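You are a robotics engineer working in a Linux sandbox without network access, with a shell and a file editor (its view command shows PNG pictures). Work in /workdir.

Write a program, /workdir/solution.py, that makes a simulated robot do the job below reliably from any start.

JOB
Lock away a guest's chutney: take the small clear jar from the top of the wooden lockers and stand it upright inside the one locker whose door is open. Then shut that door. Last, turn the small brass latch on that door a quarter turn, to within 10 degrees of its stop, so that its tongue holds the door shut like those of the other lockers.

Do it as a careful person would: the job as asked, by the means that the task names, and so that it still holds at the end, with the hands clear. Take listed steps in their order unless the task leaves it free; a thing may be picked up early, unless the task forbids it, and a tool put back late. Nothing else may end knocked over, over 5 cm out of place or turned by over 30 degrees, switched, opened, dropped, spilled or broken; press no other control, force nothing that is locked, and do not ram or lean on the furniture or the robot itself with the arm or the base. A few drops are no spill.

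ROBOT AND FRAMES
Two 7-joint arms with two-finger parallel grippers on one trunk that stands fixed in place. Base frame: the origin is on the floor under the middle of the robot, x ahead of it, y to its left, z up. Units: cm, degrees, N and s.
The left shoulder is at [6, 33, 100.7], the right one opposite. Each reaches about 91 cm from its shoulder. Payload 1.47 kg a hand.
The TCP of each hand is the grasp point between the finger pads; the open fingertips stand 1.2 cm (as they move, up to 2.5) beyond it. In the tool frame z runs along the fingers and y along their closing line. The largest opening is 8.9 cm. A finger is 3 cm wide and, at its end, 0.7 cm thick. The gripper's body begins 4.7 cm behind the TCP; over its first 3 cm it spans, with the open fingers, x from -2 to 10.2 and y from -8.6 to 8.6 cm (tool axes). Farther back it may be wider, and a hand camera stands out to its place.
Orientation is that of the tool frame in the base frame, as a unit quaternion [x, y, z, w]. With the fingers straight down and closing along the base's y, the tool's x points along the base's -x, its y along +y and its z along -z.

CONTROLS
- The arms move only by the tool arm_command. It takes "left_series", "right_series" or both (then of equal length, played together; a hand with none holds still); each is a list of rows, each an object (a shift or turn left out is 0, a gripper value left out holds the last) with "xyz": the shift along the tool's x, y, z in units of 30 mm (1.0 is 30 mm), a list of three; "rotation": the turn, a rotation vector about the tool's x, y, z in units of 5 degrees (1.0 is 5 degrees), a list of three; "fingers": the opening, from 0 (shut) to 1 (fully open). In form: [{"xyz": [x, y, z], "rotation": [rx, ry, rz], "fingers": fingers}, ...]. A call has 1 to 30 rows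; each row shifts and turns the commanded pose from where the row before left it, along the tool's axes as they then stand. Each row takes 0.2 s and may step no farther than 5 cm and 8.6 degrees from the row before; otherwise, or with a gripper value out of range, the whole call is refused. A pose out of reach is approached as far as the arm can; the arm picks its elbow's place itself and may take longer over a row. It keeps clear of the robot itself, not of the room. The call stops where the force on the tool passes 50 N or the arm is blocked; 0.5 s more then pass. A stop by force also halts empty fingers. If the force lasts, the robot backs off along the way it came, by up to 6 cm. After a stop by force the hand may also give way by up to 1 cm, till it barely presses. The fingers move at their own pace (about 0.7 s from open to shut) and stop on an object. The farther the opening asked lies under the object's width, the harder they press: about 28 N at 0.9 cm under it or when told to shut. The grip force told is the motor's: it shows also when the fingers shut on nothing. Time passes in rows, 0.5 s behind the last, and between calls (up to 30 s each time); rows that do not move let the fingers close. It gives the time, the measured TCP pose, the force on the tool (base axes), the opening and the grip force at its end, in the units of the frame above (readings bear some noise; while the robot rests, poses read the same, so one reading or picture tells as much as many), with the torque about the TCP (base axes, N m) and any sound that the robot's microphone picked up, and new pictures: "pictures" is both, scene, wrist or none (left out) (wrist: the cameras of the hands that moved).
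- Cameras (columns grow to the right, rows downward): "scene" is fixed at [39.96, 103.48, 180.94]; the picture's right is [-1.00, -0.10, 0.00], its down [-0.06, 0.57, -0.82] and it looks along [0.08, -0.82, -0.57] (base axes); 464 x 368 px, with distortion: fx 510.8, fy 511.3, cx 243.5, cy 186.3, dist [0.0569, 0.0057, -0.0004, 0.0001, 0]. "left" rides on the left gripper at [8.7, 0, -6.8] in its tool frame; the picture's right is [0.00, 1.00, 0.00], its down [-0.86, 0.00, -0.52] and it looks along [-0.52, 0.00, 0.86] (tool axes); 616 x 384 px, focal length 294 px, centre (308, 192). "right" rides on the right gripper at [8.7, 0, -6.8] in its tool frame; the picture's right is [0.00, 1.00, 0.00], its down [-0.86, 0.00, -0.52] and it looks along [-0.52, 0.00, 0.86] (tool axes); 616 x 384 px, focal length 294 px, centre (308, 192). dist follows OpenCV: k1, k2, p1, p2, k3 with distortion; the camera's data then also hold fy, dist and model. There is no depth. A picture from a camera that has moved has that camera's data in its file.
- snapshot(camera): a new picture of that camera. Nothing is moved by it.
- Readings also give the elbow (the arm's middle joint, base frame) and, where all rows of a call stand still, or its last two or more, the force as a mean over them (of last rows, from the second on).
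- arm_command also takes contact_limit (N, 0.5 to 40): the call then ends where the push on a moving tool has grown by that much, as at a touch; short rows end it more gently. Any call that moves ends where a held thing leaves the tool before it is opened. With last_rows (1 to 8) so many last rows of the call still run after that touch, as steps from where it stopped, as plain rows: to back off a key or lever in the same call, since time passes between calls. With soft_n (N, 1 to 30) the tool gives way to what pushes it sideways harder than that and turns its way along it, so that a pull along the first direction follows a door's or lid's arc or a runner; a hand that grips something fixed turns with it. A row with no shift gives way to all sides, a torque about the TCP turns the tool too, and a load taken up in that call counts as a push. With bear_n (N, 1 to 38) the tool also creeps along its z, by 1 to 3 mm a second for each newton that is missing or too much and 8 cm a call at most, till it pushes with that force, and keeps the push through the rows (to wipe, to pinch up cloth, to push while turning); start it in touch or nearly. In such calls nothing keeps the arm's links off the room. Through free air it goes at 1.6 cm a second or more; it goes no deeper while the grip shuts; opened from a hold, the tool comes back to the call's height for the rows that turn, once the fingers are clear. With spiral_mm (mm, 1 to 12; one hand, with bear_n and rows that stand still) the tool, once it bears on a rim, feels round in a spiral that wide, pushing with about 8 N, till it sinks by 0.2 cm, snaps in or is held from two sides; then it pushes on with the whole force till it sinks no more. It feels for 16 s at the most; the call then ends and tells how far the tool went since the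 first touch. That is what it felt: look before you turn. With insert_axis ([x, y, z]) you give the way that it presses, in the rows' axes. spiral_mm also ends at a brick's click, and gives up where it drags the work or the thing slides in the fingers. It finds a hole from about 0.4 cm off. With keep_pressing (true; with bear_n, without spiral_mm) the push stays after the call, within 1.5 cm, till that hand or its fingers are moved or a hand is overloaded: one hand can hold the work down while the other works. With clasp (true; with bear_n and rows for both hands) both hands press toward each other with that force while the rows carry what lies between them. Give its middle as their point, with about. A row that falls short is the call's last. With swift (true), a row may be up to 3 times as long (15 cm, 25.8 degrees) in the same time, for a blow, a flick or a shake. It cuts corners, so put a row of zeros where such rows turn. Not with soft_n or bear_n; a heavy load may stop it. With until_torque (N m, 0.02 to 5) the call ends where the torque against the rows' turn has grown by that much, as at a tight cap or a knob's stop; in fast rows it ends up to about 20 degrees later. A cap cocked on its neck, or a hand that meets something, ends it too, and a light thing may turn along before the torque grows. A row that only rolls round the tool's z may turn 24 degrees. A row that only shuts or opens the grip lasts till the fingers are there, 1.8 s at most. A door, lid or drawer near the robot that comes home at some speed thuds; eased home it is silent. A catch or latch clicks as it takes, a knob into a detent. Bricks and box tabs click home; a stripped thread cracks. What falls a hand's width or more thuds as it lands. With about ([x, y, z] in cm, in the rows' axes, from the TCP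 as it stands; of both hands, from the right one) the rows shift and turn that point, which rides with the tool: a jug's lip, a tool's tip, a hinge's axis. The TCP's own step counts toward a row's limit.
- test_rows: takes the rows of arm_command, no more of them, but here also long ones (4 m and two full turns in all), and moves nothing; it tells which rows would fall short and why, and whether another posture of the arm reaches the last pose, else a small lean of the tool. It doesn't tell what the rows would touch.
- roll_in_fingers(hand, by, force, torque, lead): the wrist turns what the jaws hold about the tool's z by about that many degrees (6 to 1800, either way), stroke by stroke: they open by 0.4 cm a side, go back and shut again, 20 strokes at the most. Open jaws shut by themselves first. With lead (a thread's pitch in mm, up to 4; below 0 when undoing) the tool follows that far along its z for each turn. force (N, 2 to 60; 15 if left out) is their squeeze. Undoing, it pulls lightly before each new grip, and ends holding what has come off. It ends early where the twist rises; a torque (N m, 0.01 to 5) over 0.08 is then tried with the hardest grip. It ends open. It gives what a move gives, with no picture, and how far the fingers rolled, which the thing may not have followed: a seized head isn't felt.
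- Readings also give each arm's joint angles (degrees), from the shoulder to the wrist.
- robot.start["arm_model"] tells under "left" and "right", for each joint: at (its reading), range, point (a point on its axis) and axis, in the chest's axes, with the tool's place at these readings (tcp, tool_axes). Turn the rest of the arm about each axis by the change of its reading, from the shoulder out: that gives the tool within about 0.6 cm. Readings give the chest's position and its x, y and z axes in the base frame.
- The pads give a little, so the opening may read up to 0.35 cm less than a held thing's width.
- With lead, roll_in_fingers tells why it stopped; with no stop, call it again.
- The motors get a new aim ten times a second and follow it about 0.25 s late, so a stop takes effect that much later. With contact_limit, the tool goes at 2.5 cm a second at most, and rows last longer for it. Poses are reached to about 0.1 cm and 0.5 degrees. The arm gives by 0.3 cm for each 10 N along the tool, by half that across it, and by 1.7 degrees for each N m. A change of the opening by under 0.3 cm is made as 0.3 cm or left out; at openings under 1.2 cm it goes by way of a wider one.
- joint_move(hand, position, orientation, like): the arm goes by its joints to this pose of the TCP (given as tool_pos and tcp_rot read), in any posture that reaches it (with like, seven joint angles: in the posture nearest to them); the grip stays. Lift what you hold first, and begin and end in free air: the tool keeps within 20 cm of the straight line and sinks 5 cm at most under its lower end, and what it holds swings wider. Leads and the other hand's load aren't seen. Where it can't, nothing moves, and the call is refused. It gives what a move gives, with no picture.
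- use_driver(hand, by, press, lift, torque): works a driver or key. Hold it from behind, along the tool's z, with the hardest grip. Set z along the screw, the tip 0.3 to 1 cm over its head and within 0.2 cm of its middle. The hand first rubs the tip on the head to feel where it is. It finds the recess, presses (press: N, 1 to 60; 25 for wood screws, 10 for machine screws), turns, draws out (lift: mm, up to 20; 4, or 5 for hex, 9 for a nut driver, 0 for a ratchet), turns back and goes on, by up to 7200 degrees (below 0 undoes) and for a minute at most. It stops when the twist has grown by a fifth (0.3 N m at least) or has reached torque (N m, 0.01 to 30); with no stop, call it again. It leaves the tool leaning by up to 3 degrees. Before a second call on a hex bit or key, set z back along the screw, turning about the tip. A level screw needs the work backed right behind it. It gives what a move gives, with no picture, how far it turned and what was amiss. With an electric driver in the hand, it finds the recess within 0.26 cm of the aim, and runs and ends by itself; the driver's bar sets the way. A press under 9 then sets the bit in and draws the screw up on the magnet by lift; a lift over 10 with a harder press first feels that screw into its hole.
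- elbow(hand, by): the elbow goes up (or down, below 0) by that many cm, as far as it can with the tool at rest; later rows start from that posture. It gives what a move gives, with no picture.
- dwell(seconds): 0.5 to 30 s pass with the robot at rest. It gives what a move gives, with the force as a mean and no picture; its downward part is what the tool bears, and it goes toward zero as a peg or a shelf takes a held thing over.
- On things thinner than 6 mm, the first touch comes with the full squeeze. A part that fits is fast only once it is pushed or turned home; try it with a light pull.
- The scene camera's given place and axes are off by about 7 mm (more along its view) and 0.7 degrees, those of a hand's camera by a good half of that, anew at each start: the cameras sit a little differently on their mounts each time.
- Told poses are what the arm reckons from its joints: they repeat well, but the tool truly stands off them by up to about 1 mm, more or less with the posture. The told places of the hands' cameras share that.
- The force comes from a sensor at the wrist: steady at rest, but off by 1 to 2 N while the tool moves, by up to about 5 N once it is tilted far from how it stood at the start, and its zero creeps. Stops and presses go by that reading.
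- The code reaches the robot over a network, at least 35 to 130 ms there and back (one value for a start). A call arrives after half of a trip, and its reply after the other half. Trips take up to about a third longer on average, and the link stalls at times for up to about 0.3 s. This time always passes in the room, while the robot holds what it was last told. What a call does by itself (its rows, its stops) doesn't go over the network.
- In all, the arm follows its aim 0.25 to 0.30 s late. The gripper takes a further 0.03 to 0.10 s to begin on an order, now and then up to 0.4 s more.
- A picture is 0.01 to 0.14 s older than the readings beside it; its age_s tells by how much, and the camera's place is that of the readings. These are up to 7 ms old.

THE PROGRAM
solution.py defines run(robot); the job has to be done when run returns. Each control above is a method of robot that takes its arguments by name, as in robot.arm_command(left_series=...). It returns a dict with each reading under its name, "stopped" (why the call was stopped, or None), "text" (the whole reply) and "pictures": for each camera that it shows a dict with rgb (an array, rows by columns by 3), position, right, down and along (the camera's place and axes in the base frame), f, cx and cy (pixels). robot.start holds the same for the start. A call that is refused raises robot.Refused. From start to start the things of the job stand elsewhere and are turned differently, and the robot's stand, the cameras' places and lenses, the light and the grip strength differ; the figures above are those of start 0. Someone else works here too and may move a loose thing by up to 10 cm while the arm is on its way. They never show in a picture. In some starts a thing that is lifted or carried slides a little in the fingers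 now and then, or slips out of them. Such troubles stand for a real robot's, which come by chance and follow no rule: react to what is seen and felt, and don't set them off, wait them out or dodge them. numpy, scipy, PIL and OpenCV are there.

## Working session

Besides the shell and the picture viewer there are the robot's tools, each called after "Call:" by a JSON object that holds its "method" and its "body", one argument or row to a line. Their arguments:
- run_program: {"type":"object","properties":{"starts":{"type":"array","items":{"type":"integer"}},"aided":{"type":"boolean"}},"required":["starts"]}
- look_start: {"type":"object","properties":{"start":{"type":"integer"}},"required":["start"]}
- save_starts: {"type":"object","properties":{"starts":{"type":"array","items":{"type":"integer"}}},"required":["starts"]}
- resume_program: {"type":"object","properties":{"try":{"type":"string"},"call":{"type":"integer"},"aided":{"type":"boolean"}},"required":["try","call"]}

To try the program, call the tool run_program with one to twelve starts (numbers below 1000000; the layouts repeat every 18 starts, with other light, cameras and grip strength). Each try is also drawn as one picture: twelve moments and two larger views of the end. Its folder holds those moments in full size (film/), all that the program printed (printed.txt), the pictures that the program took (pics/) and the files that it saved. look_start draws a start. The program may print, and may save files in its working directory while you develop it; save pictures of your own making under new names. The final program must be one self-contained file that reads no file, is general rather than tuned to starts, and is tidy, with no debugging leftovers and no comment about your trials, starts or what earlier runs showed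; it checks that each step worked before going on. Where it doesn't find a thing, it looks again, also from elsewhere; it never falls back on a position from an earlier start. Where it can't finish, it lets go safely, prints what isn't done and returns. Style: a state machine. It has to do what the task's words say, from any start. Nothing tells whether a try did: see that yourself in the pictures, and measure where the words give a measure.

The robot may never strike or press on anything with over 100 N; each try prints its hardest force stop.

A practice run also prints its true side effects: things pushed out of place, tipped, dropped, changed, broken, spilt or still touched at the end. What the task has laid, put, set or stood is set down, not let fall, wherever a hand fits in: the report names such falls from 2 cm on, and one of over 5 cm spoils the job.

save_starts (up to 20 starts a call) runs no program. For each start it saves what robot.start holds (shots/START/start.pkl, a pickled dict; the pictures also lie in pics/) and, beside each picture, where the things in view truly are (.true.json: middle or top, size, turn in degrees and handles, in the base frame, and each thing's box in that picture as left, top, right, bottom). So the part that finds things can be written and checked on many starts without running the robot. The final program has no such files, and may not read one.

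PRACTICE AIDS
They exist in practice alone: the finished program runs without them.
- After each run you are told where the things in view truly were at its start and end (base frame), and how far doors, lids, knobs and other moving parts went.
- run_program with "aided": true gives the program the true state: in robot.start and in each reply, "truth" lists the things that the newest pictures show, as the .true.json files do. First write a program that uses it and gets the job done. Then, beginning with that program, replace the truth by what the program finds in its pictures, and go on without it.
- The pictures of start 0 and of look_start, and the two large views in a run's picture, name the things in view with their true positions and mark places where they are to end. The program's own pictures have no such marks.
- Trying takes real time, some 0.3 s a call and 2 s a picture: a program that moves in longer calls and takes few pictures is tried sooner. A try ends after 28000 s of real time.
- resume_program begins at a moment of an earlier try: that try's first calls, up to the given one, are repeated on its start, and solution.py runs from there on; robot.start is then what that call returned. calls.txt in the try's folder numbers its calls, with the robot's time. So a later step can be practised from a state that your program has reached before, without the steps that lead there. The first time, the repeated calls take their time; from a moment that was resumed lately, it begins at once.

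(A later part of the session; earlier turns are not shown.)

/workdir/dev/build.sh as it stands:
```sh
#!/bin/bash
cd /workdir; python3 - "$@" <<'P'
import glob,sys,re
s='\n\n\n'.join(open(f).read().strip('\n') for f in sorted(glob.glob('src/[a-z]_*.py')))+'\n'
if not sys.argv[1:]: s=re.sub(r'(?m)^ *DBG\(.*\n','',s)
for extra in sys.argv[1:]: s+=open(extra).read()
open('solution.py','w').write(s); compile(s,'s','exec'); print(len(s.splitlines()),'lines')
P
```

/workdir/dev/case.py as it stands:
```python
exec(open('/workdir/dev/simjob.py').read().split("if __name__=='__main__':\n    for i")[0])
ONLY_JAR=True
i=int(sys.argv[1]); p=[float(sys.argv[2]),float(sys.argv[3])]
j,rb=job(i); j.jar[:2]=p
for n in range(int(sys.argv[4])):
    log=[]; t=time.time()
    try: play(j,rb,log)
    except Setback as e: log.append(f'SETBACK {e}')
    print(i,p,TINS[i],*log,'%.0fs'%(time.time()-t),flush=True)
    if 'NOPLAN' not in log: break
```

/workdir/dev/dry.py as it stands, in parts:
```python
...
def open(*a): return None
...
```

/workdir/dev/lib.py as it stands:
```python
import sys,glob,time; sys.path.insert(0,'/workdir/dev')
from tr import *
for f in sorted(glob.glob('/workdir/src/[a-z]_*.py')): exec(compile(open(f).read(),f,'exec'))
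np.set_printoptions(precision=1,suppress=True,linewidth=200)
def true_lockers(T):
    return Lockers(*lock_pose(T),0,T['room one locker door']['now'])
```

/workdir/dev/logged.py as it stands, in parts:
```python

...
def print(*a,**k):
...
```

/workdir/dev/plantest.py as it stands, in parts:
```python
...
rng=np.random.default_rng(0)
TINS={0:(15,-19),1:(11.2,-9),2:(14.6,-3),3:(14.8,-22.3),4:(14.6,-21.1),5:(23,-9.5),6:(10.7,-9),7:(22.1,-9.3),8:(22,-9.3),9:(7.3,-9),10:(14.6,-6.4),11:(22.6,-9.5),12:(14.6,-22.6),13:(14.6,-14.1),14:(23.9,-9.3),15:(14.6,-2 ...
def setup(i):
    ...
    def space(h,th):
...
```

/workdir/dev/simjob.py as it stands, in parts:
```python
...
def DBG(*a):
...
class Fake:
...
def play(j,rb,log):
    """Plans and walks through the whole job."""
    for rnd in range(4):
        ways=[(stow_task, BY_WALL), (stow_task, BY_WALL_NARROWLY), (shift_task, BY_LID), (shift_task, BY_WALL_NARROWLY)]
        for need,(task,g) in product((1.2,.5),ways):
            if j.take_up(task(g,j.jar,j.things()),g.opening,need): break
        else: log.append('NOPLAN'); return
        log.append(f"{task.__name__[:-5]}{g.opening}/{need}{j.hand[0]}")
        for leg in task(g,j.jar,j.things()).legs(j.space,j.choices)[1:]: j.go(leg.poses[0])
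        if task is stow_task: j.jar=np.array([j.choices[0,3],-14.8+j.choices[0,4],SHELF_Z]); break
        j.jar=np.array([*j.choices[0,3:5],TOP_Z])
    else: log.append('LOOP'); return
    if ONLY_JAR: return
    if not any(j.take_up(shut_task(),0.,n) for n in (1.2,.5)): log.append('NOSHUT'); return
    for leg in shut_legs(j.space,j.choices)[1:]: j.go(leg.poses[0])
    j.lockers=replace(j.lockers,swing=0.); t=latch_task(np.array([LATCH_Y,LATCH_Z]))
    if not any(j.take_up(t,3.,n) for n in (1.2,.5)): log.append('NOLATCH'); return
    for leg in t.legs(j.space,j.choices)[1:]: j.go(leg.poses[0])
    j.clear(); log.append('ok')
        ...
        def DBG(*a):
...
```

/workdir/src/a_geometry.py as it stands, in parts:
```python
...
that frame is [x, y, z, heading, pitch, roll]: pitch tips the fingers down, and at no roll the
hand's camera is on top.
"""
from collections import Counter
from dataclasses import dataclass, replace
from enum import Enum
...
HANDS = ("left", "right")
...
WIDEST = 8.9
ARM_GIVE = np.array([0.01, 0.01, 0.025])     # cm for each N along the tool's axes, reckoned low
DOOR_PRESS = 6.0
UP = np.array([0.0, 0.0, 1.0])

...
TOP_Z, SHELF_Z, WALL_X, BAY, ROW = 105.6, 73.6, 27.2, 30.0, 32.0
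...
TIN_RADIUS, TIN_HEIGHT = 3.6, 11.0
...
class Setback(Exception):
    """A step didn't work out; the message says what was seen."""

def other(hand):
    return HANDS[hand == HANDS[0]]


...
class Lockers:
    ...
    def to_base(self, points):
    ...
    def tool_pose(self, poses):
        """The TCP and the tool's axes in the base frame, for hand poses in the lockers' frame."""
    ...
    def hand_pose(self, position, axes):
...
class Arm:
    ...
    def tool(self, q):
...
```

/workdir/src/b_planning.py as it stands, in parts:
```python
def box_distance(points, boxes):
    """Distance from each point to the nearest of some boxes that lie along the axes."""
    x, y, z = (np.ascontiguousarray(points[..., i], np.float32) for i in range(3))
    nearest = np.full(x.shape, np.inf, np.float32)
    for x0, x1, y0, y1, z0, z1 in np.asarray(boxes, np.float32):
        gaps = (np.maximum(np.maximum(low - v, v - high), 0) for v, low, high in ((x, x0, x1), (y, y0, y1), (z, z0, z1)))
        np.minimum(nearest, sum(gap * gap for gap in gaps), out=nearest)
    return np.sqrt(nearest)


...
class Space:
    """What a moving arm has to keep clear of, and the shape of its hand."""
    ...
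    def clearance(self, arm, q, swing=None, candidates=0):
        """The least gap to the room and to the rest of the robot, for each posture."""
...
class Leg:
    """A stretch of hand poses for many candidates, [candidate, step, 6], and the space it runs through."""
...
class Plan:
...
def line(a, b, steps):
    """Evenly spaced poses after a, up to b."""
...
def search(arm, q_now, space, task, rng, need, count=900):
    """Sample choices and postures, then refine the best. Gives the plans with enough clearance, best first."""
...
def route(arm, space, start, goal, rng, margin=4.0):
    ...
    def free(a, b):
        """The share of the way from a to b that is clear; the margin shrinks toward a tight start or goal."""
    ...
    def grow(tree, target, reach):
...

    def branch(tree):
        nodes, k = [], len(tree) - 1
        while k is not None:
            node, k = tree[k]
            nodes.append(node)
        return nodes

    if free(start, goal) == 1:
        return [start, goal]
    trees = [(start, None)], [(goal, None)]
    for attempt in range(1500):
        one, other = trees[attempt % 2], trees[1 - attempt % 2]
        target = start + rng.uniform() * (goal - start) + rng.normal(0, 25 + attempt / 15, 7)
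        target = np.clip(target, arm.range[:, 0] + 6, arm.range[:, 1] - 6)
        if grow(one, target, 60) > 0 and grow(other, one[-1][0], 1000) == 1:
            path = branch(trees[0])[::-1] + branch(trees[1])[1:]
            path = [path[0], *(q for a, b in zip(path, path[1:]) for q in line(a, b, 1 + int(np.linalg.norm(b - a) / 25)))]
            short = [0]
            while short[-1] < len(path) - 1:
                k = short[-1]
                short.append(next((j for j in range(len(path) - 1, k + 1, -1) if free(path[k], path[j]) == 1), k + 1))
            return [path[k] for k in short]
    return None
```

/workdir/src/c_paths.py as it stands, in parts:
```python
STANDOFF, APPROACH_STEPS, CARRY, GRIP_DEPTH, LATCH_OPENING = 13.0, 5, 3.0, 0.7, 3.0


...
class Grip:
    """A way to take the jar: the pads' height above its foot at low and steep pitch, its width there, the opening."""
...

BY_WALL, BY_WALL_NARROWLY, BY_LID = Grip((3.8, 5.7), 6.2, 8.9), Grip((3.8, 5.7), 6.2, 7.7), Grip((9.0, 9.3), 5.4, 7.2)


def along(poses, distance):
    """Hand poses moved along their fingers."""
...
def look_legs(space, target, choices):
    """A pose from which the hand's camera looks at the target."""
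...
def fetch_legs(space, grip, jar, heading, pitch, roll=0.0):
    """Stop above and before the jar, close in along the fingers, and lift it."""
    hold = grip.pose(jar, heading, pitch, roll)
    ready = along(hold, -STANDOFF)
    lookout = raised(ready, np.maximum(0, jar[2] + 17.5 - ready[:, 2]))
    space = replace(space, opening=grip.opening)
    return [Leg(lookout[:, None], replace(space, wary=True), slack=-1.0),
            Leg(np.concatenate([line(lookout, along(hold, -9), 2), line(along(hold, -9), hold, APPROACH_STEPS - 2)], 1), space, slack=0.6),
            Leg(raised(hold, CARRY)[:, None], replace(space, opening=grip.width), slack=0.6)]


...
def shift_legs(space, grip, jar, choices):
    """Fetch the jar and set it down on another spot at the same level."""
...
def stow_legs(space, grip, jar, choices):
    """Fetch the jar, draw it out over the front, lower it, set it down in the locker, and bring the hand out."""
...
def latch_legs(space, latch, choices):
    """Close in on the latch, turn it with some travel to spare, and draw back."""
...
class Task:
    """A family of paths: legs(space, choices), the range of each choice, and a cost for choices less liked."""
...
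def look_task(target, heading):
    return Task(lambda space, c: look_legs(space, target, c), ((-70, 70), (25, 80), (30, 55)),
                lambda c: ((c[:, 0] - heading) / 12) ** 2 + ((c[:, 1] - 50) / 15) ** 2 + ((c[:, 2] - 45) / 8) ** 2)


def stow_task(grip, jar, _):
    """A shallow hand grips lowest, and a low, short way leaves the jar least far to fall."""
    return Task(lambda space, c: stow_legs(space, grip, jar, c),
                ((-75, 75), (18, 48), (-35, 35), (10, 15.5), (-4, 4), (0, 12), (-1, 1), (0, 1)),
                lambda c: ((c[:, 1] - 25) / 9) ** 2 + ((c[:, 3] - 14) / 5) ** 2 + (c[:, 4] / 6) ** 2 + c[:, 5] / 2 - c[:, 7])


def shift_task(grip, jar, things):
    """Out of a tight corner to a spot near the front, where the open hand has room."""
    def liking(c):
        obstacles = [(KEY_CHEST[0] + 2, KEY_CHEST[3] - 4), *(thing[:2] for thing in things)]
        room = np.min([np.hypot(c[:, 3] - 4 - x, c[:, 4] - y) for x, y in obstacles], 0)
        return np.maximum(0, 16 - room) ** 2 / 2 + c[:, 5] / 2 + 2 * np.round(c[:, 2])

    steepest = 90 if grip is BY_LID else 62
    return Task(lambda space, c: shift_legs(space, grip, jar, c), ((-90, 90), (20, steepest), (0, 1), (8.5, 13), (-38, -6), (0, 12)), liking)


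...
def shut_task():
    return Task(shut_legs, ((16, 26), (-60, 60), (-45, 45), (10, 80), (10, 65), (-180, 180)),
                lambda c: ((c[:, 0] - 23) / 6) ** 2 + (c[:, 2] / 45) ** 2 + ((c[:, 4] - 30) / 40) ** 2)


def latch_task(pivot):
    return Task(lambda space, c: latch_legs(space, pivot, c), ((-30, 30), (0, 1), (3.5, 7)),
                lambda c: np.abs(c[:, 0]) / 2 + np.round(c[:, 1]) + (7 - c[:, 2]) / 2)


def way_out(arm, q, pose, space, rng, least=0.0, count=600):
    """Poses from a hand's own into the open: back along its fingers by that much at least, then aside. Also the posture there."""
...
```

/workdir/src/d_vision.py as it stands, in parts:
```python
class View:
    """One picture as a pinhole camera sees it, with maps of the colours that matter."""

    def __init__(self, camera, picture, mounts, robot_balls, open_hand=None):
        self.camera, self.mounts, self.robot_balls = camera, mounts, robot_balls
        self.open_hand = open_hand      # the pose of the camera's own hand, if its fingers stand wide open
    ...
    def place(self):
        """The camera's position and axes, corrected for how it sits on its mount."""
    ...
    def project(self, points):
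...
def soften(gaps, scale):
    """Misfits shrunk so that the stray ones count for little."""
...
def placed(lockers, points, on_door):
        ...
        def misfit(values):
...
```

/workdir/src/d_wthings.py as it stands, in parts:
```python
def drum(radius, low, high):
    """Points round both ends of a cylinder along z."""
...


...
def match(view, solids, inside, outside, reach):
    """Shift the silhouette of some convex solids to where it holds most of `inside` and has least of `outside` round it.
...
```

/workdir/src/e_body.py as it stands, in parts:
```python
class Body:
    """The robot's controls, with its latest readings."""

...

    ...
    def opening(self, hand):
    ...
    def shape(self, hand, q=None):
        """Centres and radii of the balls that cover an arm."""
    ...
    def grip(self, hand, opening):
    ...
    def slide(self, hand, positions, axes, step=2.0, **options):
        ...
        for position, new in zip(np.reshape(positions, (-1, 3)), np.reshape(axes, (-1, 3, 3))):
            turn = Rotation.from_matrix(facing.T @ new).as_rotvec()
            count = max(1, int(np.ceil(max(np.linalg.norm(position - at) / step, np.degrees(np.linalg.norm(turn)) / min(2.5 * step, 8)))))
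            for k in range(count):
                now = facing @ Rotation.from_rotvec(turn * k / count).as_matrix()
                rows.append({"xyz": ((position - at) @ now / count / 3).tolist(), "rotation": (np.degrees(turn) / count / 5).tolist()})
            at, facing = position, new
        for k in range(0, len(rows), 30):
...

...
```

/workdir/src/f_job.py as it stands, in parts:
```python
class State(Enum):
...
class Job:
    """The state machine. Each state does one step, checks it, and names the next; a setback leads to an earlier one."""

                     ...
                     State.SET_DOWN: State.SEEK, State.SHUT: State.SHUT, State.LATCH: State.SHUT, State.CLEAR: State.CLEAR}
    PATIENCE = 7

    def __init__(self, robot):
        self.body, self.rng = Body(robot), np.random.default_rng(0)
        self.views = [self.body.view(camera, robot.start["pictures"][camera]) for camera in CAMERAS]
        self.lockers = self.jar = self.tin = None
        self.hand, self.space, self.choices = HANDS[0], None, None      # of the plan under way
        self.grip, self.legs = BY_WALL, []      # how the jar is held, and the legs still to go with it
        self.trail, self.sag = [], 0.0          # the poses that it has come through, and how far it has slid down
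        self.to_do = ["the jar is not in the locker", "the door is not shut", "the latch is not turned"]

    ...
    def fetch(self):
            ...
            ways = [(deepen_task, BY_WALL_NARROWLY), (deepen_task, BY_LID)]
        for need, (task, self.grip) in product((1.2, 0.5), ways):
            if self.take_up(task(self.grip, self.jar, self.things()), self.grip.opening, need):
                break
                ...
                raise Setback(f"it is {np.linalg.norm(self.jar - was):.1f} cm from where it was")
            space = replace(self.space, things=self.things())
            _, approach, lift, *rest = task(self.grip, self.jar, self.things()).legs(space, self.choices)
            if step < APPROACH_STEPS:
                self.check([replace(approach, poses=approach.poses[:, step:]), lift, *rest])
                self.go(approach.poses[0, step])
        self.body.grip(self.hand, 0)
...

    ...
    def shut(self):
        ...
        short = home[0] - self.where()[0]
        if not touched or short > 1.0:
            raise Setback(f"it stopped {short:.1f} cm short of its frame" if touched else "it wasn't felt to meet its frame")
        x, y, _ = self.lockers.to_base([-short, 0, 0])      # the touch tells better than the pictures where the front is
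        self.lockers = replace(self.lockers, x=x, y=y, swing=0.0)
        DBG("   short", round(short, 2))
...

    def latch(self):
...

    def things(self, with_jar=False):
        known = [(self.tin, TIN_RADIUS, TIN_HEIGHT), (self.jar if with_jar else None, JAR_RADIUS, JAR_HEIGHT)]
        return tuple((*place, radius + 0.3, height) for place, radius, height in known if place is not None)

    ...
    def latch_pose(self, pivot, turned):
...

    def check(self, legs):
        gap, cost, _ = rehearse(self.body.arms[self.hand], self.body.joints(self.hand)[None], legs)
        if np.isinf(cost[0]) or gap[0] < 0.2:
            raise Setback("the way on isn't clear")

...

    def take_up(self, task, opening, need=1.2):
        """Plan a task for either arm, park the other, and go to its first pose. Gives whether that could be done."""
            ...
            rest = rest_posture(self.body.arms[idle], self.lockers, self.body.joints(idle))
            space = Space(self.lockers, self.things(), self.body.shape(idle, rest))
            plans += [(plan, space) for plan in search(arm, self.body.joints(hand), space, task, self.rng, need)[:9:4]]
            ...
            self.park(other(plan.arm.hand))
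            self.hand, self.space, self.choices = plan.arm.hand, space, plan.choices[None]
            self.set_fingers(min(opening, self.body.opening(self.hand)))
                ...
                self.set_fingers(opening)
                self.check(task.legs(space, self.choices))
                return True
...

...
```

```bash
cd /workdir; cat > dev/case2.py <<'P'
exec(open('/workdir/dev/plantest.py').read().split("if __name__")[0])
np.set_printoptions(precision=1,suppress=True)
i=int(sys.argv[1]); L,arms,jar,space=setup(i); jar[:2]=float(sys.argv[2]),float(sys.argv[3])
for m in map(float,sys.argv[4:]):
    th=((*TINS[i%18],TOP_Z,TIN_RADIUS+m,TIN_HEIGHT),)
    for name,task in [(f'{n} {g}',t) for g,G in (('wall',BY_WALL),('narrow',BY_WALL_NARROWLY),('lid',BY_LID)) for n,t in (('stow',stow_task(G,jar,th)),('shift',shift_task(G,jar,th)))]:
        P=sorted([p for h in HANDS for p in search(arms[h],arms[h].home,space(h,th),task,rng,-1)[:1]],key=lambda p:p.cost)
        print(m,'  ',name,*['%s cost %.1f clr %.1f %s'%(p.arm.hand,p.cost,p.clearance,p.choices) for p in P])
P
export OMP_NUM_THREADS=1; python3 dev/case2.py 0 19.3 -25.6 0.3 -1 -2 -3.5; python3 dev/case2.py 0 17.8 -39.1 0.3;  grep -c . /tmp/m1.txt; grep -v "stow.* [0-9]*s$" /tmp/m1.txt
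```

```text
0.3    stow wall right cost 29.2 clr -0.6 [39.2 21.2 -1.5 10.9 -0.5  9.8  0.6  0.2]
0.3    shift wall right cost 31.0 clr -0.6 [ 46.5  50.8   0.5   8.5 -30.2   0. ]
0.3    stow narrow right cost 25.3 clr -0.6 [38.2 21.4  5.8 13.3  3.1  0.  -0.1  0.2]
0.3    shift narrow right cost 29.7 clr -0.6 [ 37.   20.    0.   10.1 -31.7   0.3]
0.3    stow lid right cost 23.2 clr -0.6 [35.3 20.8  8.3 14.4 -1.3  2.8  0.1  0.3]
0.3    shift lid right cost 26.0 clr -0.5 [ 41.1  44.4   0.4   8.6 -31.    0.8]
-1.0    stow wall right cost 19.4 clr -0.2 [31.7 30.8 -2.6 14.7 -2.8  0.   0.1  0.6]
-1.0    shift wall right cost 22.4 clr -0.2 [ 28.5  25.7   0.3   8.5 -32.9   1.2]
-1.0    stow narrow right cost 16.2 clr 0.4 [35.2 25.3 11.7 13.2  0.7  1.9 -0.1  0.4]
-1.0    shift narrow right cost 19.2 clr 0.5 [ 40.3  47.1   0.2   9.4 -31.1   1.3]
-1.0    stow lid right cost 14.2 clr 0.6 [32.6 22.7 -1.3 10.8 -1.1  1.7  0.   1. ]
-1.0    shift lid right cost 16.1 clr 0.7 [ 40.5  50.7   0.3   8.5 -31.7   1.1]
-2.0    stow wall right cost 13.8 clr 0.8 [31.5 25.1 10.8 12.6  0.1  1.9 -0.2  0.2]
-2.0    shift wall right cost 15.2 clr 1.0 [ 39.8  57.8   0.1   9.  -30.8   0.6]
-2.0    stow narrow right cost 11.9 clr 1.4 [33.5 18.   9.6 14.9  1.   0.  -0.5  0.4]
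-2.0    shift narrow right cost 14.2 clr 1.2 [ 29.1  23.5   0.2  11.2 -32.7   0. ]
-2.0    stow lid right cost 11.4 clr 1.6 [32.9 31.   8.5 13.   2.5  1.3 -0.2  0.6]
-2.0    shift lid right cost 11.0 clr 1.7 [ 37.8  47.9   0.4   8.6 -31.    2.3]
-3.5    stow wall right cost 7.4 clr 2.2 [27.1 22.1  0.8 13.2 -0.2  0.   0.4  0.7]
-3.5    shift wall right cost 8.5 clr 2.2 [ 26.6  22.9   0.1   9.5 -31.2   0.4]
-3.5    stow narrow right cost 7.4 clr 2.2 [23.1 21.6  0.  13.1 -2.6  1.6 -0.3  1. ]
-3.5    shift narrow right cost 8.1 clr 2.4 [ 25.2  29.9   0.5  10.4 -31.8   3.2]
-3.5    stow lid right cost 6.9 clr 2.2 [22.4 26.1  5.5 10.8 -0.5  1.2  0.2  0.7]
-3.5    shift lid right cost 6.0 clr 2.7 [ 26.1  21.9   0.    8.5 -33.    1.4]
0.3    stow wall right cost 19.6 clr -0.1 [-33.4  20.1   1.4  11.4   0.1   3.2   0.5   0.9]
0.3    shift wall right cost 22.9 clr -0.1 [-32.4  20.1   0.3   8.7 -33.7   1.3]
0.3    stow narrow right cost 17.3 clr 0.2 [-32.3  23.5   6.   14.3   0.8   1.4  -0.    0.5] left cost 25.8 clr -0.7 [-18.9  18.    2.8  11.8  -2.5   0.1   0.7   0.7]
0.3    shift narrow right cost 21.7 clr 0.1 [-30.5  22.9   0.   10.  -33.3   3. ]
0.3    stow lid right cost 16.8 clr 0.1 [-32.3  25.1  -0.   10.6   0.2   0.3   0.5   1. ]
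0.3    shift lid right cost 21.4 clr -0.1 [-26.6  20.    0.5  10.4 -32.8   2.3]
130
0 [ 17.8 -39.1] (15, -19) NOPLAN 20s
0 [ 19.3 -25.6] (15, -19) NOPLAN 11s
3 [ 18.3 -30.1] (14.8, -22.3) NOPLAN 17s
```

```bash
cd /workdir; python3 - <<'P'
f='src/f_job.py'; s=open(f).read()
def rep(a,b):
    global s
    assert s.count(a)==1,(a,s.count(a)); s=s.replace(a,b)
rep('''        for need, (task, self.grip) in product((1.2, 0.5), ways):
''','''        for (need, self.margin), (task, self.grip) in product(self.FETCH_MARGINS, ways):
''')
rep('''    PATIENCE = 7
''','''    PATIENCE = 7
    # The clearance asked for, and the margin round loose things. As a last resort a finger may graze the tin.
    FETCH_MARGINS = ((1.2, 0.3), (0.5, 0.3), (0.1, -1.5))
''')
rep('''        self.hand, self.space, self.choices = HANDS[0], None, None      # of the plan under way
''','''        self.hand, self.space, self.choices = HANDS[0], None, None      # of the plan under way
        self.need, self.margin = self.FETCH_MARGINS[0]
''')
rep("return tuple((*place, radius + 0.3, height)","return tuple((*place, radius + self.margin, height)")
rep("if np.isinf(cost[0]) or gap[0] < 0.2:","if np.isinf(cost[0]) or gap[0] < min(0.2, self.need - 0.3):")
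rep("self.hand, self.space, self.choices = plan.arm.hand, space, plan.choices[None]","self.hand, self.space, self.choices, self.need = plan.arm.hand, space, plan.choices[None], need")
open(f,'w').write(s)
f='dev/simjob.py'; s=open(f).read()
rep("for need,(task,g) in product((1.2,.5),ways):","for (need,j.margin),(task,g) in product(j.FETCH_MARGINS,ways):")
open(f,'w').write(s)
P
dev/build.sh; cat dev/lib.py | head -20; export OMP_NUM_THREADS=1; (python3 dev/case.py 0 19.3 -25.6 3;  python3 dev/case.py 3 18.3 -30.1 3) & python3 dev/case.py 0 17.8 -39.1 3; wait; awk 'length>130{c++} length>140{d++} END{print c,d}' solution.py
```

```text
1468 lines
import sys,glob,time; sys.path.insert(0,'/workdir/dev')
from tr import *
for f in sorted(glob.glob('/workdir/src/[a-z]_*.py')): exec(compile(open(f).read(),f,'exec'))
np.set_printoptions(precision=1,suppress=True,linewidth=200)
def true_lockers(T):
    return Lockers(*lock_pose(T),0,T['room one locker door']['now'])
0 [19.3, -25.6] (15, -19) stow8.9/0.1r 18s
0 [17.8, -39.1] (15, -19) stow7.7/0.1r 25s
3 [18.3, -30.1] (14.8, -22.3) stow8.9/0.1r 21s
9 2
```

```bash
cd /workdir; python3 - <<'P'
f='src/f_job.py'; s=open(f).read()
def rep(a,b):
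    global s
    assert s.count(a)==1,(a,s.count(a)); s=s.replace(a,b)
rep("for (need, self.margin), (task, self.grip) in","for (need, margin), (task, self.grip) in")
rep("if self.take_up(task(self.grip, self.jar, self.things()), self.grip.opening, need):","if self.take_up(task(self.grip, self.jar, self.things()), self.grip.opening, need, margin):")
rep("space = replace(self.space, things=self.things())","space = replace(self.space, things=self.things(margin))")
rep("lift, *rest])\n","lift, *rest], need)\n")
rep("        self.need, self.margin = self.FETCH_MARGINS[0]\n","")
rep("def things(self, with_jar=False):\n",'def things(self, margin=0.3, with_jar=False):\n        """The loose things as cylinders to keep clear of."""\n')
rep("radius + self.margin, height","radius + margin, height")
rep("def check(self, legs):\n",'def check(self, legs, need):\n        """Rehearse legs from the posture that the arm really has."""\n')
rep("min(0.2, self.need - 0.3)","min(0.2, need - 0.3)")
rep("self.hand, self.space, self.choices, self.need = plan.arm.hand, space, plan.choices[None], need","self.hand, self.space, self.choices = plan.arm.hand, space, plan.choices[None]")
rep("def take_up(self, task, opening, need=1.2):","def take_up(self, task, opening, need=1.2, margin=0.3):")
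rep("space = Space(self.lockers, self.things(), self.body.shape(idle, rest))","space = Space(self.lockers, self.things(margin), self.body.shape(idle, rest))")
rep("self.check(task.legs(space, self.choices))","self.check(task.legs(space, self.choices), need)")
open(f,'w').write(s)
f='dev/simjob.py'; s=open(f).read()
rep("for (need,j.margin),(task,g)","for (need,m),(task,g)")
rep("j.take_up(task(g,j.jar,j.things()),g.opening,need)","j.take_up(task(g,j.jar,j.things()),g.opening,need,m)")
open(f,'w').write(s)
P
awk 'length>124{print FILENAME":"FNR":"length": "$0}' src/*.py | grep -v "DBG("
```

```text
src/a_geometry.py:99:130:     heading, pitch = np.degrees(np.arctan2(axes[..., 1, 2], axes[..., 0, 2])), np.degrees(np.arcsin(-axes[..., 2, 2].clip(-1, 1)))
src/b_planning.py:141:129:         choices, q, cost, least = (np.concatenate(pair) for pair in ((choices, fresh), (q, seeds), (cost, costs), (least, gaps)))
src/c_paths.py:55:139:             Leg(np.concatenate([line(lookout, along(hold, -9), 2), line(along(hold, -9), hold, APPROACH_STEPS - 2)], 1), space, slack=0.6),
src/c_paths.py:167:125:                 lambda c: ((c[:, 1] - 25) / 9) ** 2 + ((c[:, 3] - 14) / 5) ** 2 + (c[:, 4] / 6) ** 2 + c[:, 5] / 2 - c[:, 7])
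src/c_paths.py:178:141:     return Task(lambda space, c: shift_legs(space, grip, jar, c), ((-90, 90), (20, steepest), (0, 1), (8.5, 13), (-38, -6), (0, 12)), liking)
src/c_paths.py:183:140:     return Task(lambda space, c: shift_legs(space, grip, jar, c), ((-35, 35), (18, 48), (0, 0), (10, 14), (jar[1] - 3, jar[1] + 3), (0, 0)),
src/c_paths.py:198:130:     """Poses from a hand's own into the open: back along its fingers by that much at least, then aside. Also the posture there."""
src/d_vision.py:7:125:         self.told = np.array(picture["position"], float), np.array([picture[k] for k in ("right", "down", "along")], float).T
src/d_vision.py:13:130:             maps = cv2.initUndistortRectifyMap(lens, np.array(picture["dist"], float), None, lens, rgb.shape[1::-1], cv2.CV_32FC1)
src/d_vision.py:57:137:         rgb, colour = (cv2.remap(image, places, None, cv2.INTER_LINEAR, borderMode=cv2.BORDER_REPLICATE) for image in (self.rgb, inside))
src/d_vision.py:227:125:             outlines = [(view, placed(trial, points, on_door), *rest) for view, points, on_door, *rest in woodwork] + fingers
src/d_vision.py:228:129:             gaps = np.concatenate([((view.project(points) - seen) * normals).sum(1) for view, points, normals, seen in outlines])
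src/d_vision.py:243:129:     return tuple(part.sum() / max(len(part), least) for part, least in ((np.concatenate(hits), 300), (np.concatenate(door), 30)))
src/d_wthings.py:121:125:         shift, score = match(view, [lockers.to_base(place + solid) for solid in (wing, rose)], view.brass, view.brass, reach)
src/e_body.py:17:129:         return np.array(self.reading[f"{hand}_tool_pos"], float), Rotation.from_quat(self.reading[f"{hand}_tcp_rot"]).as_matrix()
src/e_body.py:55:138:             count = max(1, int(np.ceil(max(np.linalg.norm(position - at) / step, np.degrees(np.linalg.norm(turn)) / min(2.5 * step, 8)))))
src/e_body.py:58:135:                 rows.append({"xyz": ((position - at) @ now / count / 3).tolist(), "rotation": (np.degrees(turn) / count / 5).tolist()})
src/f_job.py:55:145:         print(f"Lockers at ({lockers.x:.1f}, {lockers.y:.1f}), turned {lockers.yaw:.1f}; door {lockers.bay + 1} is open by {lockers.swing:.0f}.")
src/f_job.py:60:129:         looks = [((14, -20, 109), 0), ((14, -30, 109), -35), ((14, -20, 109), 35), ((8, -62, 109), 0), (inside, 20), (inside, 0)]
src/f_job.py:134:125:             raise Setback(f"it stopped {short:.1f} cm short of its frame" if touched else "it wasn't felt to meet its frame")
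src/f_job.py:305:139:         return Space(self.lockers, self.things(with_jar=True), self.body.shape(other(hand)), self.body.opening(hand), wary=True, berth=6.0)
src/f_job.py:315:139:         """Bring an arm to a posture: by its joints through the open, the last of the way in straight lines. Gives whether it got there."""
src/f_job.py:317:126:         poses, gate = way_out(arm, goal, self.lockers.hand_pose(*(part[0] for part in arm.tool(goal[None]))), space, self.rng)
```

```bash
cd /workdir; cp -r src src_v2; awk 'length>120 && length<=124{print FILENAME":"FNR":"length": "$0}' src/*.py | grep -v "DBG("
```

```text
src/b_planning.py:6:121:         gaps = (np.maximum(np.maximum(low - v, v - high), 0) for v, low, high in ((x, x0, x1), (y, y0, y1), (z, z0, z1)))
src/b_planning.py:63:121:             gap = np.minimum(gap, np.hypot(aside, np.maximum(np.abs(local[..., 2] - foot - height / 2) - height / 2, 0)))
src/b_planning.py:132:121:             fresh = np.clip(choices[parents] + rng.normal(0, spread, (len(parents), len(low))) * (high - low), low, high)
src/b_planning.py:184:123:             path = [path[0], *(q for a, b in zip(path, path[1:]) for q in line(a, b, 1 + int(np.linalg.norm(b - a) / 25)))]
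src/c_paths.py:206:123:     aside = back + rng.uniform([-16, -12, -3, 0, 0, 0], [3, 12, 18, 0, 0, 0], (count, 6)) * rng.uniform(0, 1.3, (count, 1))
src/c_paths.py:209:121:     cost += 100 * np.maximum(0, 0.3 - gaps) + 5 * np.maximum(0, least - drawn) + np.linalg.norm(aside - pose, axis=1) / 5
src/c_paths.py:220:124:     q = np.array([(turn, *shape, np.clip(q_now[6], -150, 150)) for turn in range(-160, 161, 10) for shape in shapes], float)
src/d_vision.py:141:122:     """The furniture's visible outline: its points, which are on the door, the normals, the edges seen, and which were."""
src/d_wthings.py:41:124:         foot = least_squares(lambda place: np.r_[soften(gaps(place), reach / 4), (place[2] - height) / height_play], foot).x
src/d_wthings.py:65:121:     """Shift the silhouette of some convex solids to where it holds most of `inside` and has least of `outside` round it.
src/d_wthings.py:70:121:     low, high = np.floor(np.vstack(outlines).min(0)).astype(int) - 7, np.ceil(np.vstack(outlines).max(0)).astype(int) + 7
src/d_wthings.py:85:122:         total = cv2.matchTemplate(visible * cv2.remap(colour, window.copy(), None, cv2.INTER_NEAREST), mask, cv2.TM_CCORR)
src/f_job.py:16:122:     AFTER_SETBACK = {State.SURVEY: State.SURVEY, State.SEEK: State.SEEK, State.FETCH: State.SEEK, State.CARRY: State.SEEK,
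src/f_job.py:17:123:                      State.SET_DOWN: State.SEEK, State.SHUT: State.SHUT, State.LATCH: State.SHUT, State.CLEAR: State.CLEAR}
src/f_job.py:72:121:         print(f"Jar upright at {self.jar[:2].round(1)} {'on the lockers' if self.jar[2] == TOP_Z else 'in the locker'}.")
src/f_job.py:79:122:         ways = [(stow_task, BY_WALL), (stow_task, BY_WALL_NARROWLY), (shift_task, BY_LID), (shift_task, BY_WALL_NARROWLY)]
src/f_job.py:135:121:         x, y, _ = self.lockers.to_base([-short, 0, 0])      # the touch tells better than the pictures where the front is
src/f_job.py:261:122:             (before, after), (_, axes) = self.lockers.tool_pose([self.latch_pose(pivot, turned + k) for k in (0, stride)])
```

```bash
cd /workdir; cat > /tmp/tidy.py <<'P'
def edit(f,pairs):
    s=open(f).read()
    for a,b in pairs:
        assert s.count(a)==1,(f,a,s.count(a)); s=s.replace(a,b)
    open(f,'w').write(s)
edit('src/a_geometry.py',[
('''hand's camera is on top.
"""''','''hand's camera is on top.

The file runs from geometry through planning, paths and vision to the controls and the state machine, Job.
"""'''),
("DOOR_PRESS = 6.0\n","DOOR_PRESS = 6.0                             # N that hold the door against its frame\n"),
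("def other(hand):","# Geometry.\n\ndef other(hand):"),
("    heading, pitch = np.degrees(np.arctan2(axes[..., 1, 2], axes[..., 0, 2])), np.degrees(np.arcsin(-axes[..., 2, 2].clip(-1, 1)))\n",
 "    heading = np.degrees(np.arctan2(axes[..., 1, 2], axes[..., 0, 2]))\n    pitch = np.degrees(np.arcsin(-axes[..., 2, 2].clip(-1, 1)))\n"),
])
edit('src/b_planning.py',[
("def box_distance(","# Planning.\n\ndef box_distance("),
("""        gaps = (np.maximum(np.maximum(low - v, v - high), 0) for v, low, high in ((x, x0, x1), (y, y0, y1), (z, z0, z1)))
""","""        spans = (x, x0, x1), (y, y0, y1), (z, z0, z1)
        gaps = (np.maximum(np.maximum(low - v, v - high), 0) for v, low, high in spans)
"""),
("""            gap = np.minimum(gap, np.hypot(aside, np.maximum(np.abs(local[..., 2] - foot - height / 2) - height / 2, 0)))
""","""            above = np.maximum(np.abs(local[..., 2] - foot - height / 2) - height / 2, 0)
            gap = np.minimum(gap, np.hypot(aside, above))
"""),
("""            fresh = np.clip(choices[parents] + rng.normal(0, spread, (len(parents), len(low))) * (high - low), low, high)
""","""            shake = rng.normal(0, spread, (len(parents), len(low)))
            fresh = np.clip(choices[parents] + shake * (high - low), low, high)
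"""),
("""        choices, q, cost, least = (np.concatenate(pair) for pair in ((choices, fresh), (q, seeds), (cost, costs), (least, gaps)))
""","""        choices, q, cost, least = map(np.concatenate, zip((choices, q, cost, least), (fresh, seeds, costs, gaps)))
"""),
("""    if free(start, goal) == 1:
""","""    def shortened(nodes):
        pieces = (line(a, b, 1 + int(np.linalg.norm(b - a) / 25)) for a, b in zip(nodes, nodes[1:]))
        path, kept = np.vstack([nodes[0], *pieces]), [0]
        while kept[-1] < len(path) - 1:
            k = kept[-1]
            kept.append(next((j for j in range(len(path) - 1, k + 1, -1) if free(path[k], path[j]) == 1), k + 1))
        return list(path[kept])

    if free(start, goal) == 1:
"""),
("        one, other = trees[attempt % 2], trees[1 - attempt % 2]\n","        first, second = trees[attempt % 2], trees[1 - attempt % 2]\n"),
("""        if grow(one, target, 60) > 0 and grow(other, one[-1][0], 1000) == 1:
            path = branch(trees[0])[::-1] + branch(trees[1])[1:]
            path = [path[0], *(q for a, b in zip(path, path[1:]) for q in line(a, b, 1 + int(np.linalg.norm(b - a) / 25)))]
            short = [0]
            while short[-1] < len(path) - 1:
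                k = short[-1]
                short.append(next((j for j in range(len(path) - 1, k + 1, -1) if free(path[k], path[j]) == 1), k + 1))
            return [path[k] for k in short]
""","""        if grow(first, target, 60) > 0 and grow(second, first[-1][0], 1000) == 1:
            return shortened(branch(trees[0])[::-1] + branch(trees[1])[1:])
"""),
])
edit('src/c_paths.py',[
("STANDOFF, APPROACH_STEPS, CARRY, GRIP_DEPTH, LATCH_OPENING = 13.0, 5, 3.0, 0.7, 3.0\n",
"""# The hand's paths.

STANDOFF = 13.0         # from the jar, where the hand begins to close in
APPROACH_STEPS = 5      # with a look before each
LIFT = 3.0              # of the carried jar over the top and the shelf
GRIP_DEPTH = 0.7        # of the jar's axis beyond the TCP
LATCH_OPENING = 3.0
"""),
("BY_WALL, BY_WALL_NARROWLY, BY_LID = Grip((3.8, 5.7), 6.2, 8.9), Grip((3.8, 5.7), 6.2, 7.7), Grip((9.0, 9.3), 5.4, 7.2)\n",
"BY_WALL = Grip((3.8, 5.7), 6.2, WIDEST)\nBY_WALL_NARROWLY = Grip((3.8, 5.7), 6.2, 7.7)\nBY_LID = Grip((9.0, 9.3), 5.4, 7.2)\n"),
("""    return [Leg(lookout[:, None], replace(space, wary=True), slack=-1.0),
            Leg(np.concatenate([line(lookout, along(hold, -9), 2), line(along(hold, -9), hold, APPROACH_STEPS - 2)], 1), space, slack=0.6),
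""","""    approach = np.concatenate([line(lookout, along(hold, -9), 2), line(along(hold, -9), hold, APPROACH_STEPS - 2)], 1)
    return [Leg(lookout[:, None], replace(space, wary=True), slack=-1.0), Leg(approach, space, slack=0.6),
"""),
("""    return Task(lambda space, c: stow_legs(space, grip, jar, c),
                ((-75, 75), (18, 48), (-35, 35), (10, 15.5), (-4, 4), (0, 12), (-1, 1), (0, 1)),
                lambda c: ((c[:, 1] - 25) / 9) ** 2 + ((c[:, 3] - 14) / 5) ** 2 + (c[:, 4] / 6) ** 2 + c[:, 5] / 2 - c[:, 7])
""","""    def liking(choices):
        _, pitch, _, depth, side, rise, _, shortcut = choices.T
        return ((pitch - 25) / 9) ** 2 + ((depth - 14) / 5) ** 2 + (side / 6) ** 2 + rise / 2 - shortcut

    bounds = (-75, 75), (18, 48), (-35, 35), (10, 15.5), (-4, 4), (0, 12), (-1, 1), (0, 1)
    return Task(lambda space, choices: stow_legs(space, grip, jar, choices), bounds, liking)
"""),
("""    return Task(lambda space, c: look_legs(space, target, c), ((-70, 70), (25, 80), (30, 55)),
                lambda c: ((c[:, 0] - heading) / 12) ** 2 + ((c[:, 1] - 50) / 15) ** 2 + ((c[:, 2] - 45) / 8) ** 2)
""","""    def liking(choices):
        facing, dip, distance = choices.T
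        return ((facing - heading) / 12) ** 2 + ((dip - 50) / 15) ** 2 + ((distance - 45) / 8) ** 2

    return Task(lambda space, choices: look_legs(space, target, choices), ((-70, 70), (25, 80), (30, 55)), liking)
"""),
("""    def liking(c):
        obstacles""","""    def liking(choices):
        _, _, flipped, spot_x, spot_y, rise = choices.T
        obstacles"""),
("np.hypot(c[:, 3] - 4 - x, c[:, 4] - y)","np.hypot(spot_x - 4 - x, spot_y - y)"),
("** 2 / 2 + c[:, 5] / 2 + 2 * np.round(c[:, 2])","** 2 / 2 + rise / 2 + 2 * np.round(flipped)"),
("""    steepest = 90 if grip is BY_LID else 62
    return Task(lambda space, c: shift_legs(space, grip, jar, c), ((-90, 90), (20, steepest), (0, 1), (8.5, 13), (-38, -6), (0, 12)), liking)
""","""    bounds = (-90, 90), (20, 90 if grip is BY_LID else 62), (0, 1), (8.5, 13), (-38, -6), (0, 12)
    return Task(lambda space, choices: shift_legs(space, grip, jar, choices), bounds, liking)
"""),
("""    return Task(lambda space, c: shift_legs(space, grip, jar, c), ((-35, 35), (18, 48), (0, 0), (10, 14), (jar[1] - 3, jar[1] + 3), (0, 0)),
                lambda c: ((c[:, 1] - 25) / 9) ** 2 + ((c[:, 3] - 14) / 5) ** 2)
""","""    def liking(choices):
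        _, pitch, _, spot_x, _, _ = choices.T
        return ((pitch - 25) / 9) ** 2 + ((spot_x - 14) / 5) ** 2

    bounds = (-35, 35), (18, 48), (0, 0), (10, 14), (jar[1] - 3, jar[1] + 3), (0, 0)
    return Task(lambda space, choices: shift_legs(space, grip, jar, choices), bounds, liking)
"""),
("""    return Task(shut_legs, ((16, 26), (-60, 60), (-45, 45), (10, 80), (10, 65), (-180, 180)),
                lambda c: ((c[:, 0] - 23) / 6) ** 2 + (c[:, 2] / 45) ** 2 + ((c[:, 4] - 30) / 40) ** 2)
""","""    def liking(choices):
        radius, _, slant_shut, _, pitch_shut, _ = choices.T
        return ((radius - 23) / 6) ** 2 + (slant_shut / 45) ** 2 + ((pitch_shut - 30) / 40) ** 2

    return Task(shut_legs, ((16, 26), (-60, 60), (-45, 45), (10, 80), (10, 65), (-180, 180)), liking)
"""),
("""    return Task(lambda space, c: latch_legs(space, pivot, c), ((-30, 30), (0, 1), (3.5, 7)),
                lambda c: np.abs(c[:, 0]) / 2 + np.round(c[:, 1]) + (7 - c[:, 2]) / 2)
""","""    def liking(choices):
        tilt, flipped, standoff = choices.T
        return np.abs(tilt) / 2 + np.round(flipped) + (7 - standoff) / 2

    return Task(lambda space, choices: latch_legs(space, pivot, choices), ((-30, 30), (0, 1), (3.5, 7)), liking)
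"""),
('''    """Poses from a hand's own into the open: back along its fingers by that much at least, then aside. Also the posture there."""
''','''    """Poses from a hand's own into the open, and the posture there.

    The way goes back along the fingers, by that much at least, and then aside.
    """
'''),
("""    aside = back + rng.uniform([-16, -12, -3, 0, 0, 0], [3, 12, 18, 0, 0, 0], (count, 6)) * rng.uniform(0, 1.3, (count, 1))
""","""    shifts = rng.uniform([-16, -12, -3, 0, 0, 0], [3, 12, 18, 0, 0, 0], (count, 6))
    aside = back + shifts * rng.uniform(0, 1.3, (count, 1))
"""),
("""    cost += 100 * np.maximum(0, 0.3 - gaps) + 5 * np.maximum(0, least - drawn) + np.linalg.norm(aside - pose, axis=1) / 5
    cost += 4 * np.maximum(0, 3 - space.clearance(arm, ends))
""","""    cost += 100 * np.maximum(0, 0.3 - gaps) + 5 * np.maximum(0, least - drawn)
    cost += np.linalg.norm(aside - pose, axis=1) / 5 + 4 * np.maximum(0, 3 - space.clearance(arm, ends))
"""),
("""    q = np.array([(turn, *shape, np.clip(q_now[6], -150, 150)) for turn in range(-160, 161, 10) for shape in shapes], float)
""","""    roll = np.clip(q_now[6], -150, 150)
    q = np.array([(turn, *shape, roll) for turn in range(-160, 161, 10) for shape in shapes], float)
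"""),
])
import re
s=open('src/c_paths.py').read(); s=re.sub(r'\bCARRY\b','LIFT',s); open('src/c_paths.py','w').write(s)
edit('src/d_vision.py',[
("class View:","# Finding the lockers in pictures.\n\nclass View:"),
("""        self.told = np.array(picture["position"], float), np.array([picture[k] for k in ("right", "down", "along")], float).T
""","""        axes = np.array([picture[k] for k in ("right", "down", "along")], float).T
        self.told = np.array(picture["position"], float), axes
"""),
("""            maps = cv2.initUndistortRectifyMap(lens, np.array(picture["dist"], float), None, lens, rgb.shape[1::-1], cv2.CV_32FC1)
""","""            distortion = np.array(picture["dist"], float)
            maps = cv2.initUndistortRectifyMap(lens, distortion, None, lens, rgb.shape[1::-1], cv2.CV_32FC1)
"""),
("""borderMode=cv2.BORDER_REPLICATE) for image in (self.rgb, inside))
""","""borderMode=cv2.BORDER_REPLICATE)
                       for image in (self.rgb, inside))
"""),
("The furniture's visible outline: its points, which are on the door, the normals, the edges seen, and which were.","The furniture's outline in sight: its points, which are on the door, normals, edges seen, and which were."),
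("""            outlines = [(view, placed(trial, points, on_door), *rest) for view, points, on_door, *rest in woodwork] + fingers
            gaps = np.concatenate([((view.project(points) - seen) * normals).sum(1) for view, points, normals, seen in outlines])
""","""            outlines = [(view, placed(trial, points, on_door), *rest) for view, points, on_door, *rest in woodwork]
            gaps = np.concatenate([((view.project(points) - seen) * normals).sum(1)
                                   for view, points, normals, seen in outlines + fingers])
"""),
("""    return tuple(part.sum() / max(len(part), least) for part, least in ((np.concatenate(hits), 300), (np.concatenate(door), 30)))
""","""    hits, door = np.concatenate(hits), np.concatenate(door)
    return hits.sum() / max(len(hits), 300), door.sum() / max(len(door), 30)
"""),
])
edit('src/d_wthings.py',[
("def drum(","# Finding the jar, the tin and the latch.\n\ndef drum("),
("""        foot = least_squares(lambda place: np.r_[soften(gaps(place), reach / 4), (place[2] - height) / height_play], foot).x
""","""        def misfit(place):
            return np.r_[soften(gaps(place), reach / 4), (place[2] - height) / height_play]

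        foot = least_squares(misfit, foot).x
"""),
("Shift the silhouette of some convex solids to where it holds most of `inside` and has least of `outside` round it.","Shift the silhouette of convex solids to where it holds most of `inside` with least of `outside` round it."),
("""    low, high = np.floor(np.vstack(outlines).min(0)).astype(int) - 7, np.ceil(np.vstack(outlines).max(0)).astype(int) + 7
""","""    low = np.floor(np.vstack(outlines).min(0)).astype(int) - 7
    high = np.ceil(np.vstack(outlines).max(0)).astype(int) + 7
"""),
("""        total = cv2.matchTemplate(visible * cv2.remap(colour, window.copy(), None, cv2.INTER_NEAREST), mask, cv2.TM_CCORR)
        return total / np.maximum(seen, 0.5 * mask.sum())
""","""        patch = visible * cv2.remap(colour, window.copy(), None, cv2.INTER_NEAREST)
        return cv2.matchTemplate(patch, mask, cv2.TM_CCORR) / np.maximum(seen, 0.5 * mask.sum())
"""),
("""        shift, score = match(view, [lockers.to_base(place + solid) for solid in (wing, rose)], view.brass, view.brass, reach)
""","""        solids = [lockers.to_base(place + solid) for solid in (wing, rose)]
        shift, score = match(view, solids, view.brass, view.brass, reach)
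"""),
])
edit('src/e_body.py',[
("class Body:","# The controls and the state machine.\n\nclass Body:"),
("""        return np.array(self.reading[f"{hand}_tool_pos"], float), Rotation.from_quat(self.reading[f"{hand}_tcp_rot"]).as_matrix()
""","""        axes = Rotation.from_quat(self.reading[f"{hand}_tcp_rot"]).as_matrix()
        return np.array(self.reading[f"{hand}_tool_pos"], float), axes
"""),
("""            turn = Rotation.from_matrix(facing.T @ new).as_rotvec()
            count = max(1, int(np.ceil(max(np.linalg.norm(position - at) / step, np.degrees(np.linalg.norm(turn)) / min(2.5 * step, 8)))))
            for k in range(count):
                now = facing @ Rotation.from_rotvec(turn * k / count).as_matrix()
                rows.append({"xyz": ((position - at) @ now / count / 3).tolist(), "rotation": (np.degrees(turn) / count / 5).tolist()})
""","""            shift, turn = position - at, Rotation.from_matrix(facing.T @ new).as_rotvec(degrees=True)
            count = int(np.ceil(max(1, np.linalg.norm(shift) / step, np.linalg.norm(turn) / min(2.5 * step, 8))))
            for k in range(count):
                now = facing @ Rotation.from_rotvec(turn * k / count, degrees=True).as_matrix()
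                rows.append({"xyz": (shift @ now / count / 3).tolist(), "rotation": (turn / count / 5).tolist()})
"""),
])
edit('src/f_job.py',[
("""    AFTER_SETBACK = {State.SURVEY: State.SURVEY, State.SEEK: State.SEEK, State.FETCH: State.SEEK, State.CARRY: State.SEEK,
                     State.SET_DOWN: State.SEEK, State.SHUT: State.SHUT, State.LATCH: State.SHUT, State.CLEAR: State.CLEAR}
""","""    AFTER_SETBACK = {State.SURVEY: State.SURVEY, State.SEEK: State.SEEK, State.FETCH: State.SEEK,
                     State.CARRY: State.SEEK, State.SET_DOWN: State.SEEK, State.SHUT: State.SHUT,
                     State.LATCH: State.SHUT, State.CLEAR: State.CLEAR}
"""),
("""        print(f"Lockers at ({lockers.x:.1f}, {lockers.y:.1f}), turned {lockers.yaw:.1f}; door {lockers.bay + 1} is open by {lockers.swing:.0f}.")
""","""        DBG(f"Lockers at ({lockers.x:.1f}, {lockers.y:.1f}), turned {lockers.yaw:.1f}; door {lockers.bay + 1} is open by {lockers.swing:.0f}.")
"""),
("""        looks = [((14, -20, 109), 0), ((14, -30, 109), -35), ((14, -20, 109), 35), ((8, -62, 109), 0), (inside, 20), (inside, 0)]
""","""        looks = [((14, -20, 109), 0), ((14, -30, 109), -35), ((14, -20, 109), 35), ((8, -62, 109), 0),
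                 (inside, 20), (inside, 0)]
"""),
("""        print(f"Jar upright at {self.jar[:2].round(1)} {'on the lockers' if self.jar[2] == TOP_Z else 'in the locker'}.")
""","""        DBG(f"Jar upright at {self.jar[:2].round(1)} {'on the lockers' if self.jar[2] == TOP_Z else 'in the locker'}.")
"""),
("""        ways = [(stow_task, BY_WALL), (stow_task, BY_WALL_NARROWLY), (shift_task, BY_LID), (shift_task, BY_WALL_NARROWLY)]
""","""        ways = [(stow_task, BY_WALL), (stow_task, BY_WALL_NARROWLY),
                (shift_task, BY_LID), (shift_task, BY_WALL_NARROWLY)]
"""),
("""        if not touched or short > 1.0:
            raise Setback(f"it stopped {short:.1f} cm short of its frame" if touched else "it wasn't felt to meet its frame")
        x, y, _ = self.lockers.to_base([-short, 0, 0])      # the touch tells better than the pictures where the front is
""","""        if not touched:
            raise Setback("it wasn't felt to meet its frame")
        if short > 1.0:
            raise Setback(f"it stopped {short:.1f} cm short of its frame")
        x, y, _ = self.lockers.to_base([-short, 0, 0])      # touch tells better than pictures where the front is
"""),
("""            (before, after), (_, axes) = self.lockers.tool_pose([self.latch_pose(pivot, turned + k) for k in (0, stride)])
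""","""            before, _ = self.lockers.tool_pose(self.latch_pose(pivot, turned))
            after, axes = self.lockers.tool_pose(self.latch_pose(pivot, turned + stride))
"""),
("""        return Space(self.lockers, self.things(with_jar=True), self.body.shape(other(hand)), self.body.opening(hand), wary=True, berth=6.0)
""","""        return Space(self.lockers, self.things(with_jar=True), self.body.shape(other(hand)), self.body.opening(hand),
                     wary=True, berth=6.0)
"""),
('''        """Bring an arm to a posture: by its joints through the open, the last of the way in straight lines. Gives whether it got there."""
''','''        """Bring an arm to a posture: by its joints through the open, then in straight lines. Gives whether it did."""
'''),
("""        poses, gate = way_out(arm, goal, self.lockers.hand_pose(*(part[0] for part in arm.tool(goal[None]))), space, self.rng)
""","""        end = self.lockers.hand_pose(*(part[0] for part in arm.tool(goal[None])))
        poses, gate = way_out(arm, goal, end, space, self.rng)
"""),
])
P
python3 /tmp/tidy.py && dev/build.sh && awk 'length>120{print FNR":"length": "$0}' solution.py; grep -n "CARRY" dev/*.py | head; OMP_NUM_THREADS=1 python3 dev/simjob.py 0 12 8
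```

```text
1534 lines
0 stow8.9/1.2r ok jm 57 13s l6:2:6,9 r6:4:3,3 r6:6:3,11 l6:2:9,3 l6:3:3,9 r6:4:11,3 r6:5:3,12
12 shift7.2/1.2r stow8.9/1.2r ok jm 36 22s l6:2:5,5 r6:3:3,3 r6:3:3,3 r6:5:4,2 r6:3:3,3 r6:4:3,11
8 stow8.9/1.2l ok jm 58 11s r6:2:8,11 l6:2:7,3 l6:5:4,3 l6:3:2,10 r6:3:11,4 r6:3:8,11
```

```bash
cd /workdir; dev/build.sh dev/logged.py
```

```text
1571 lines
```

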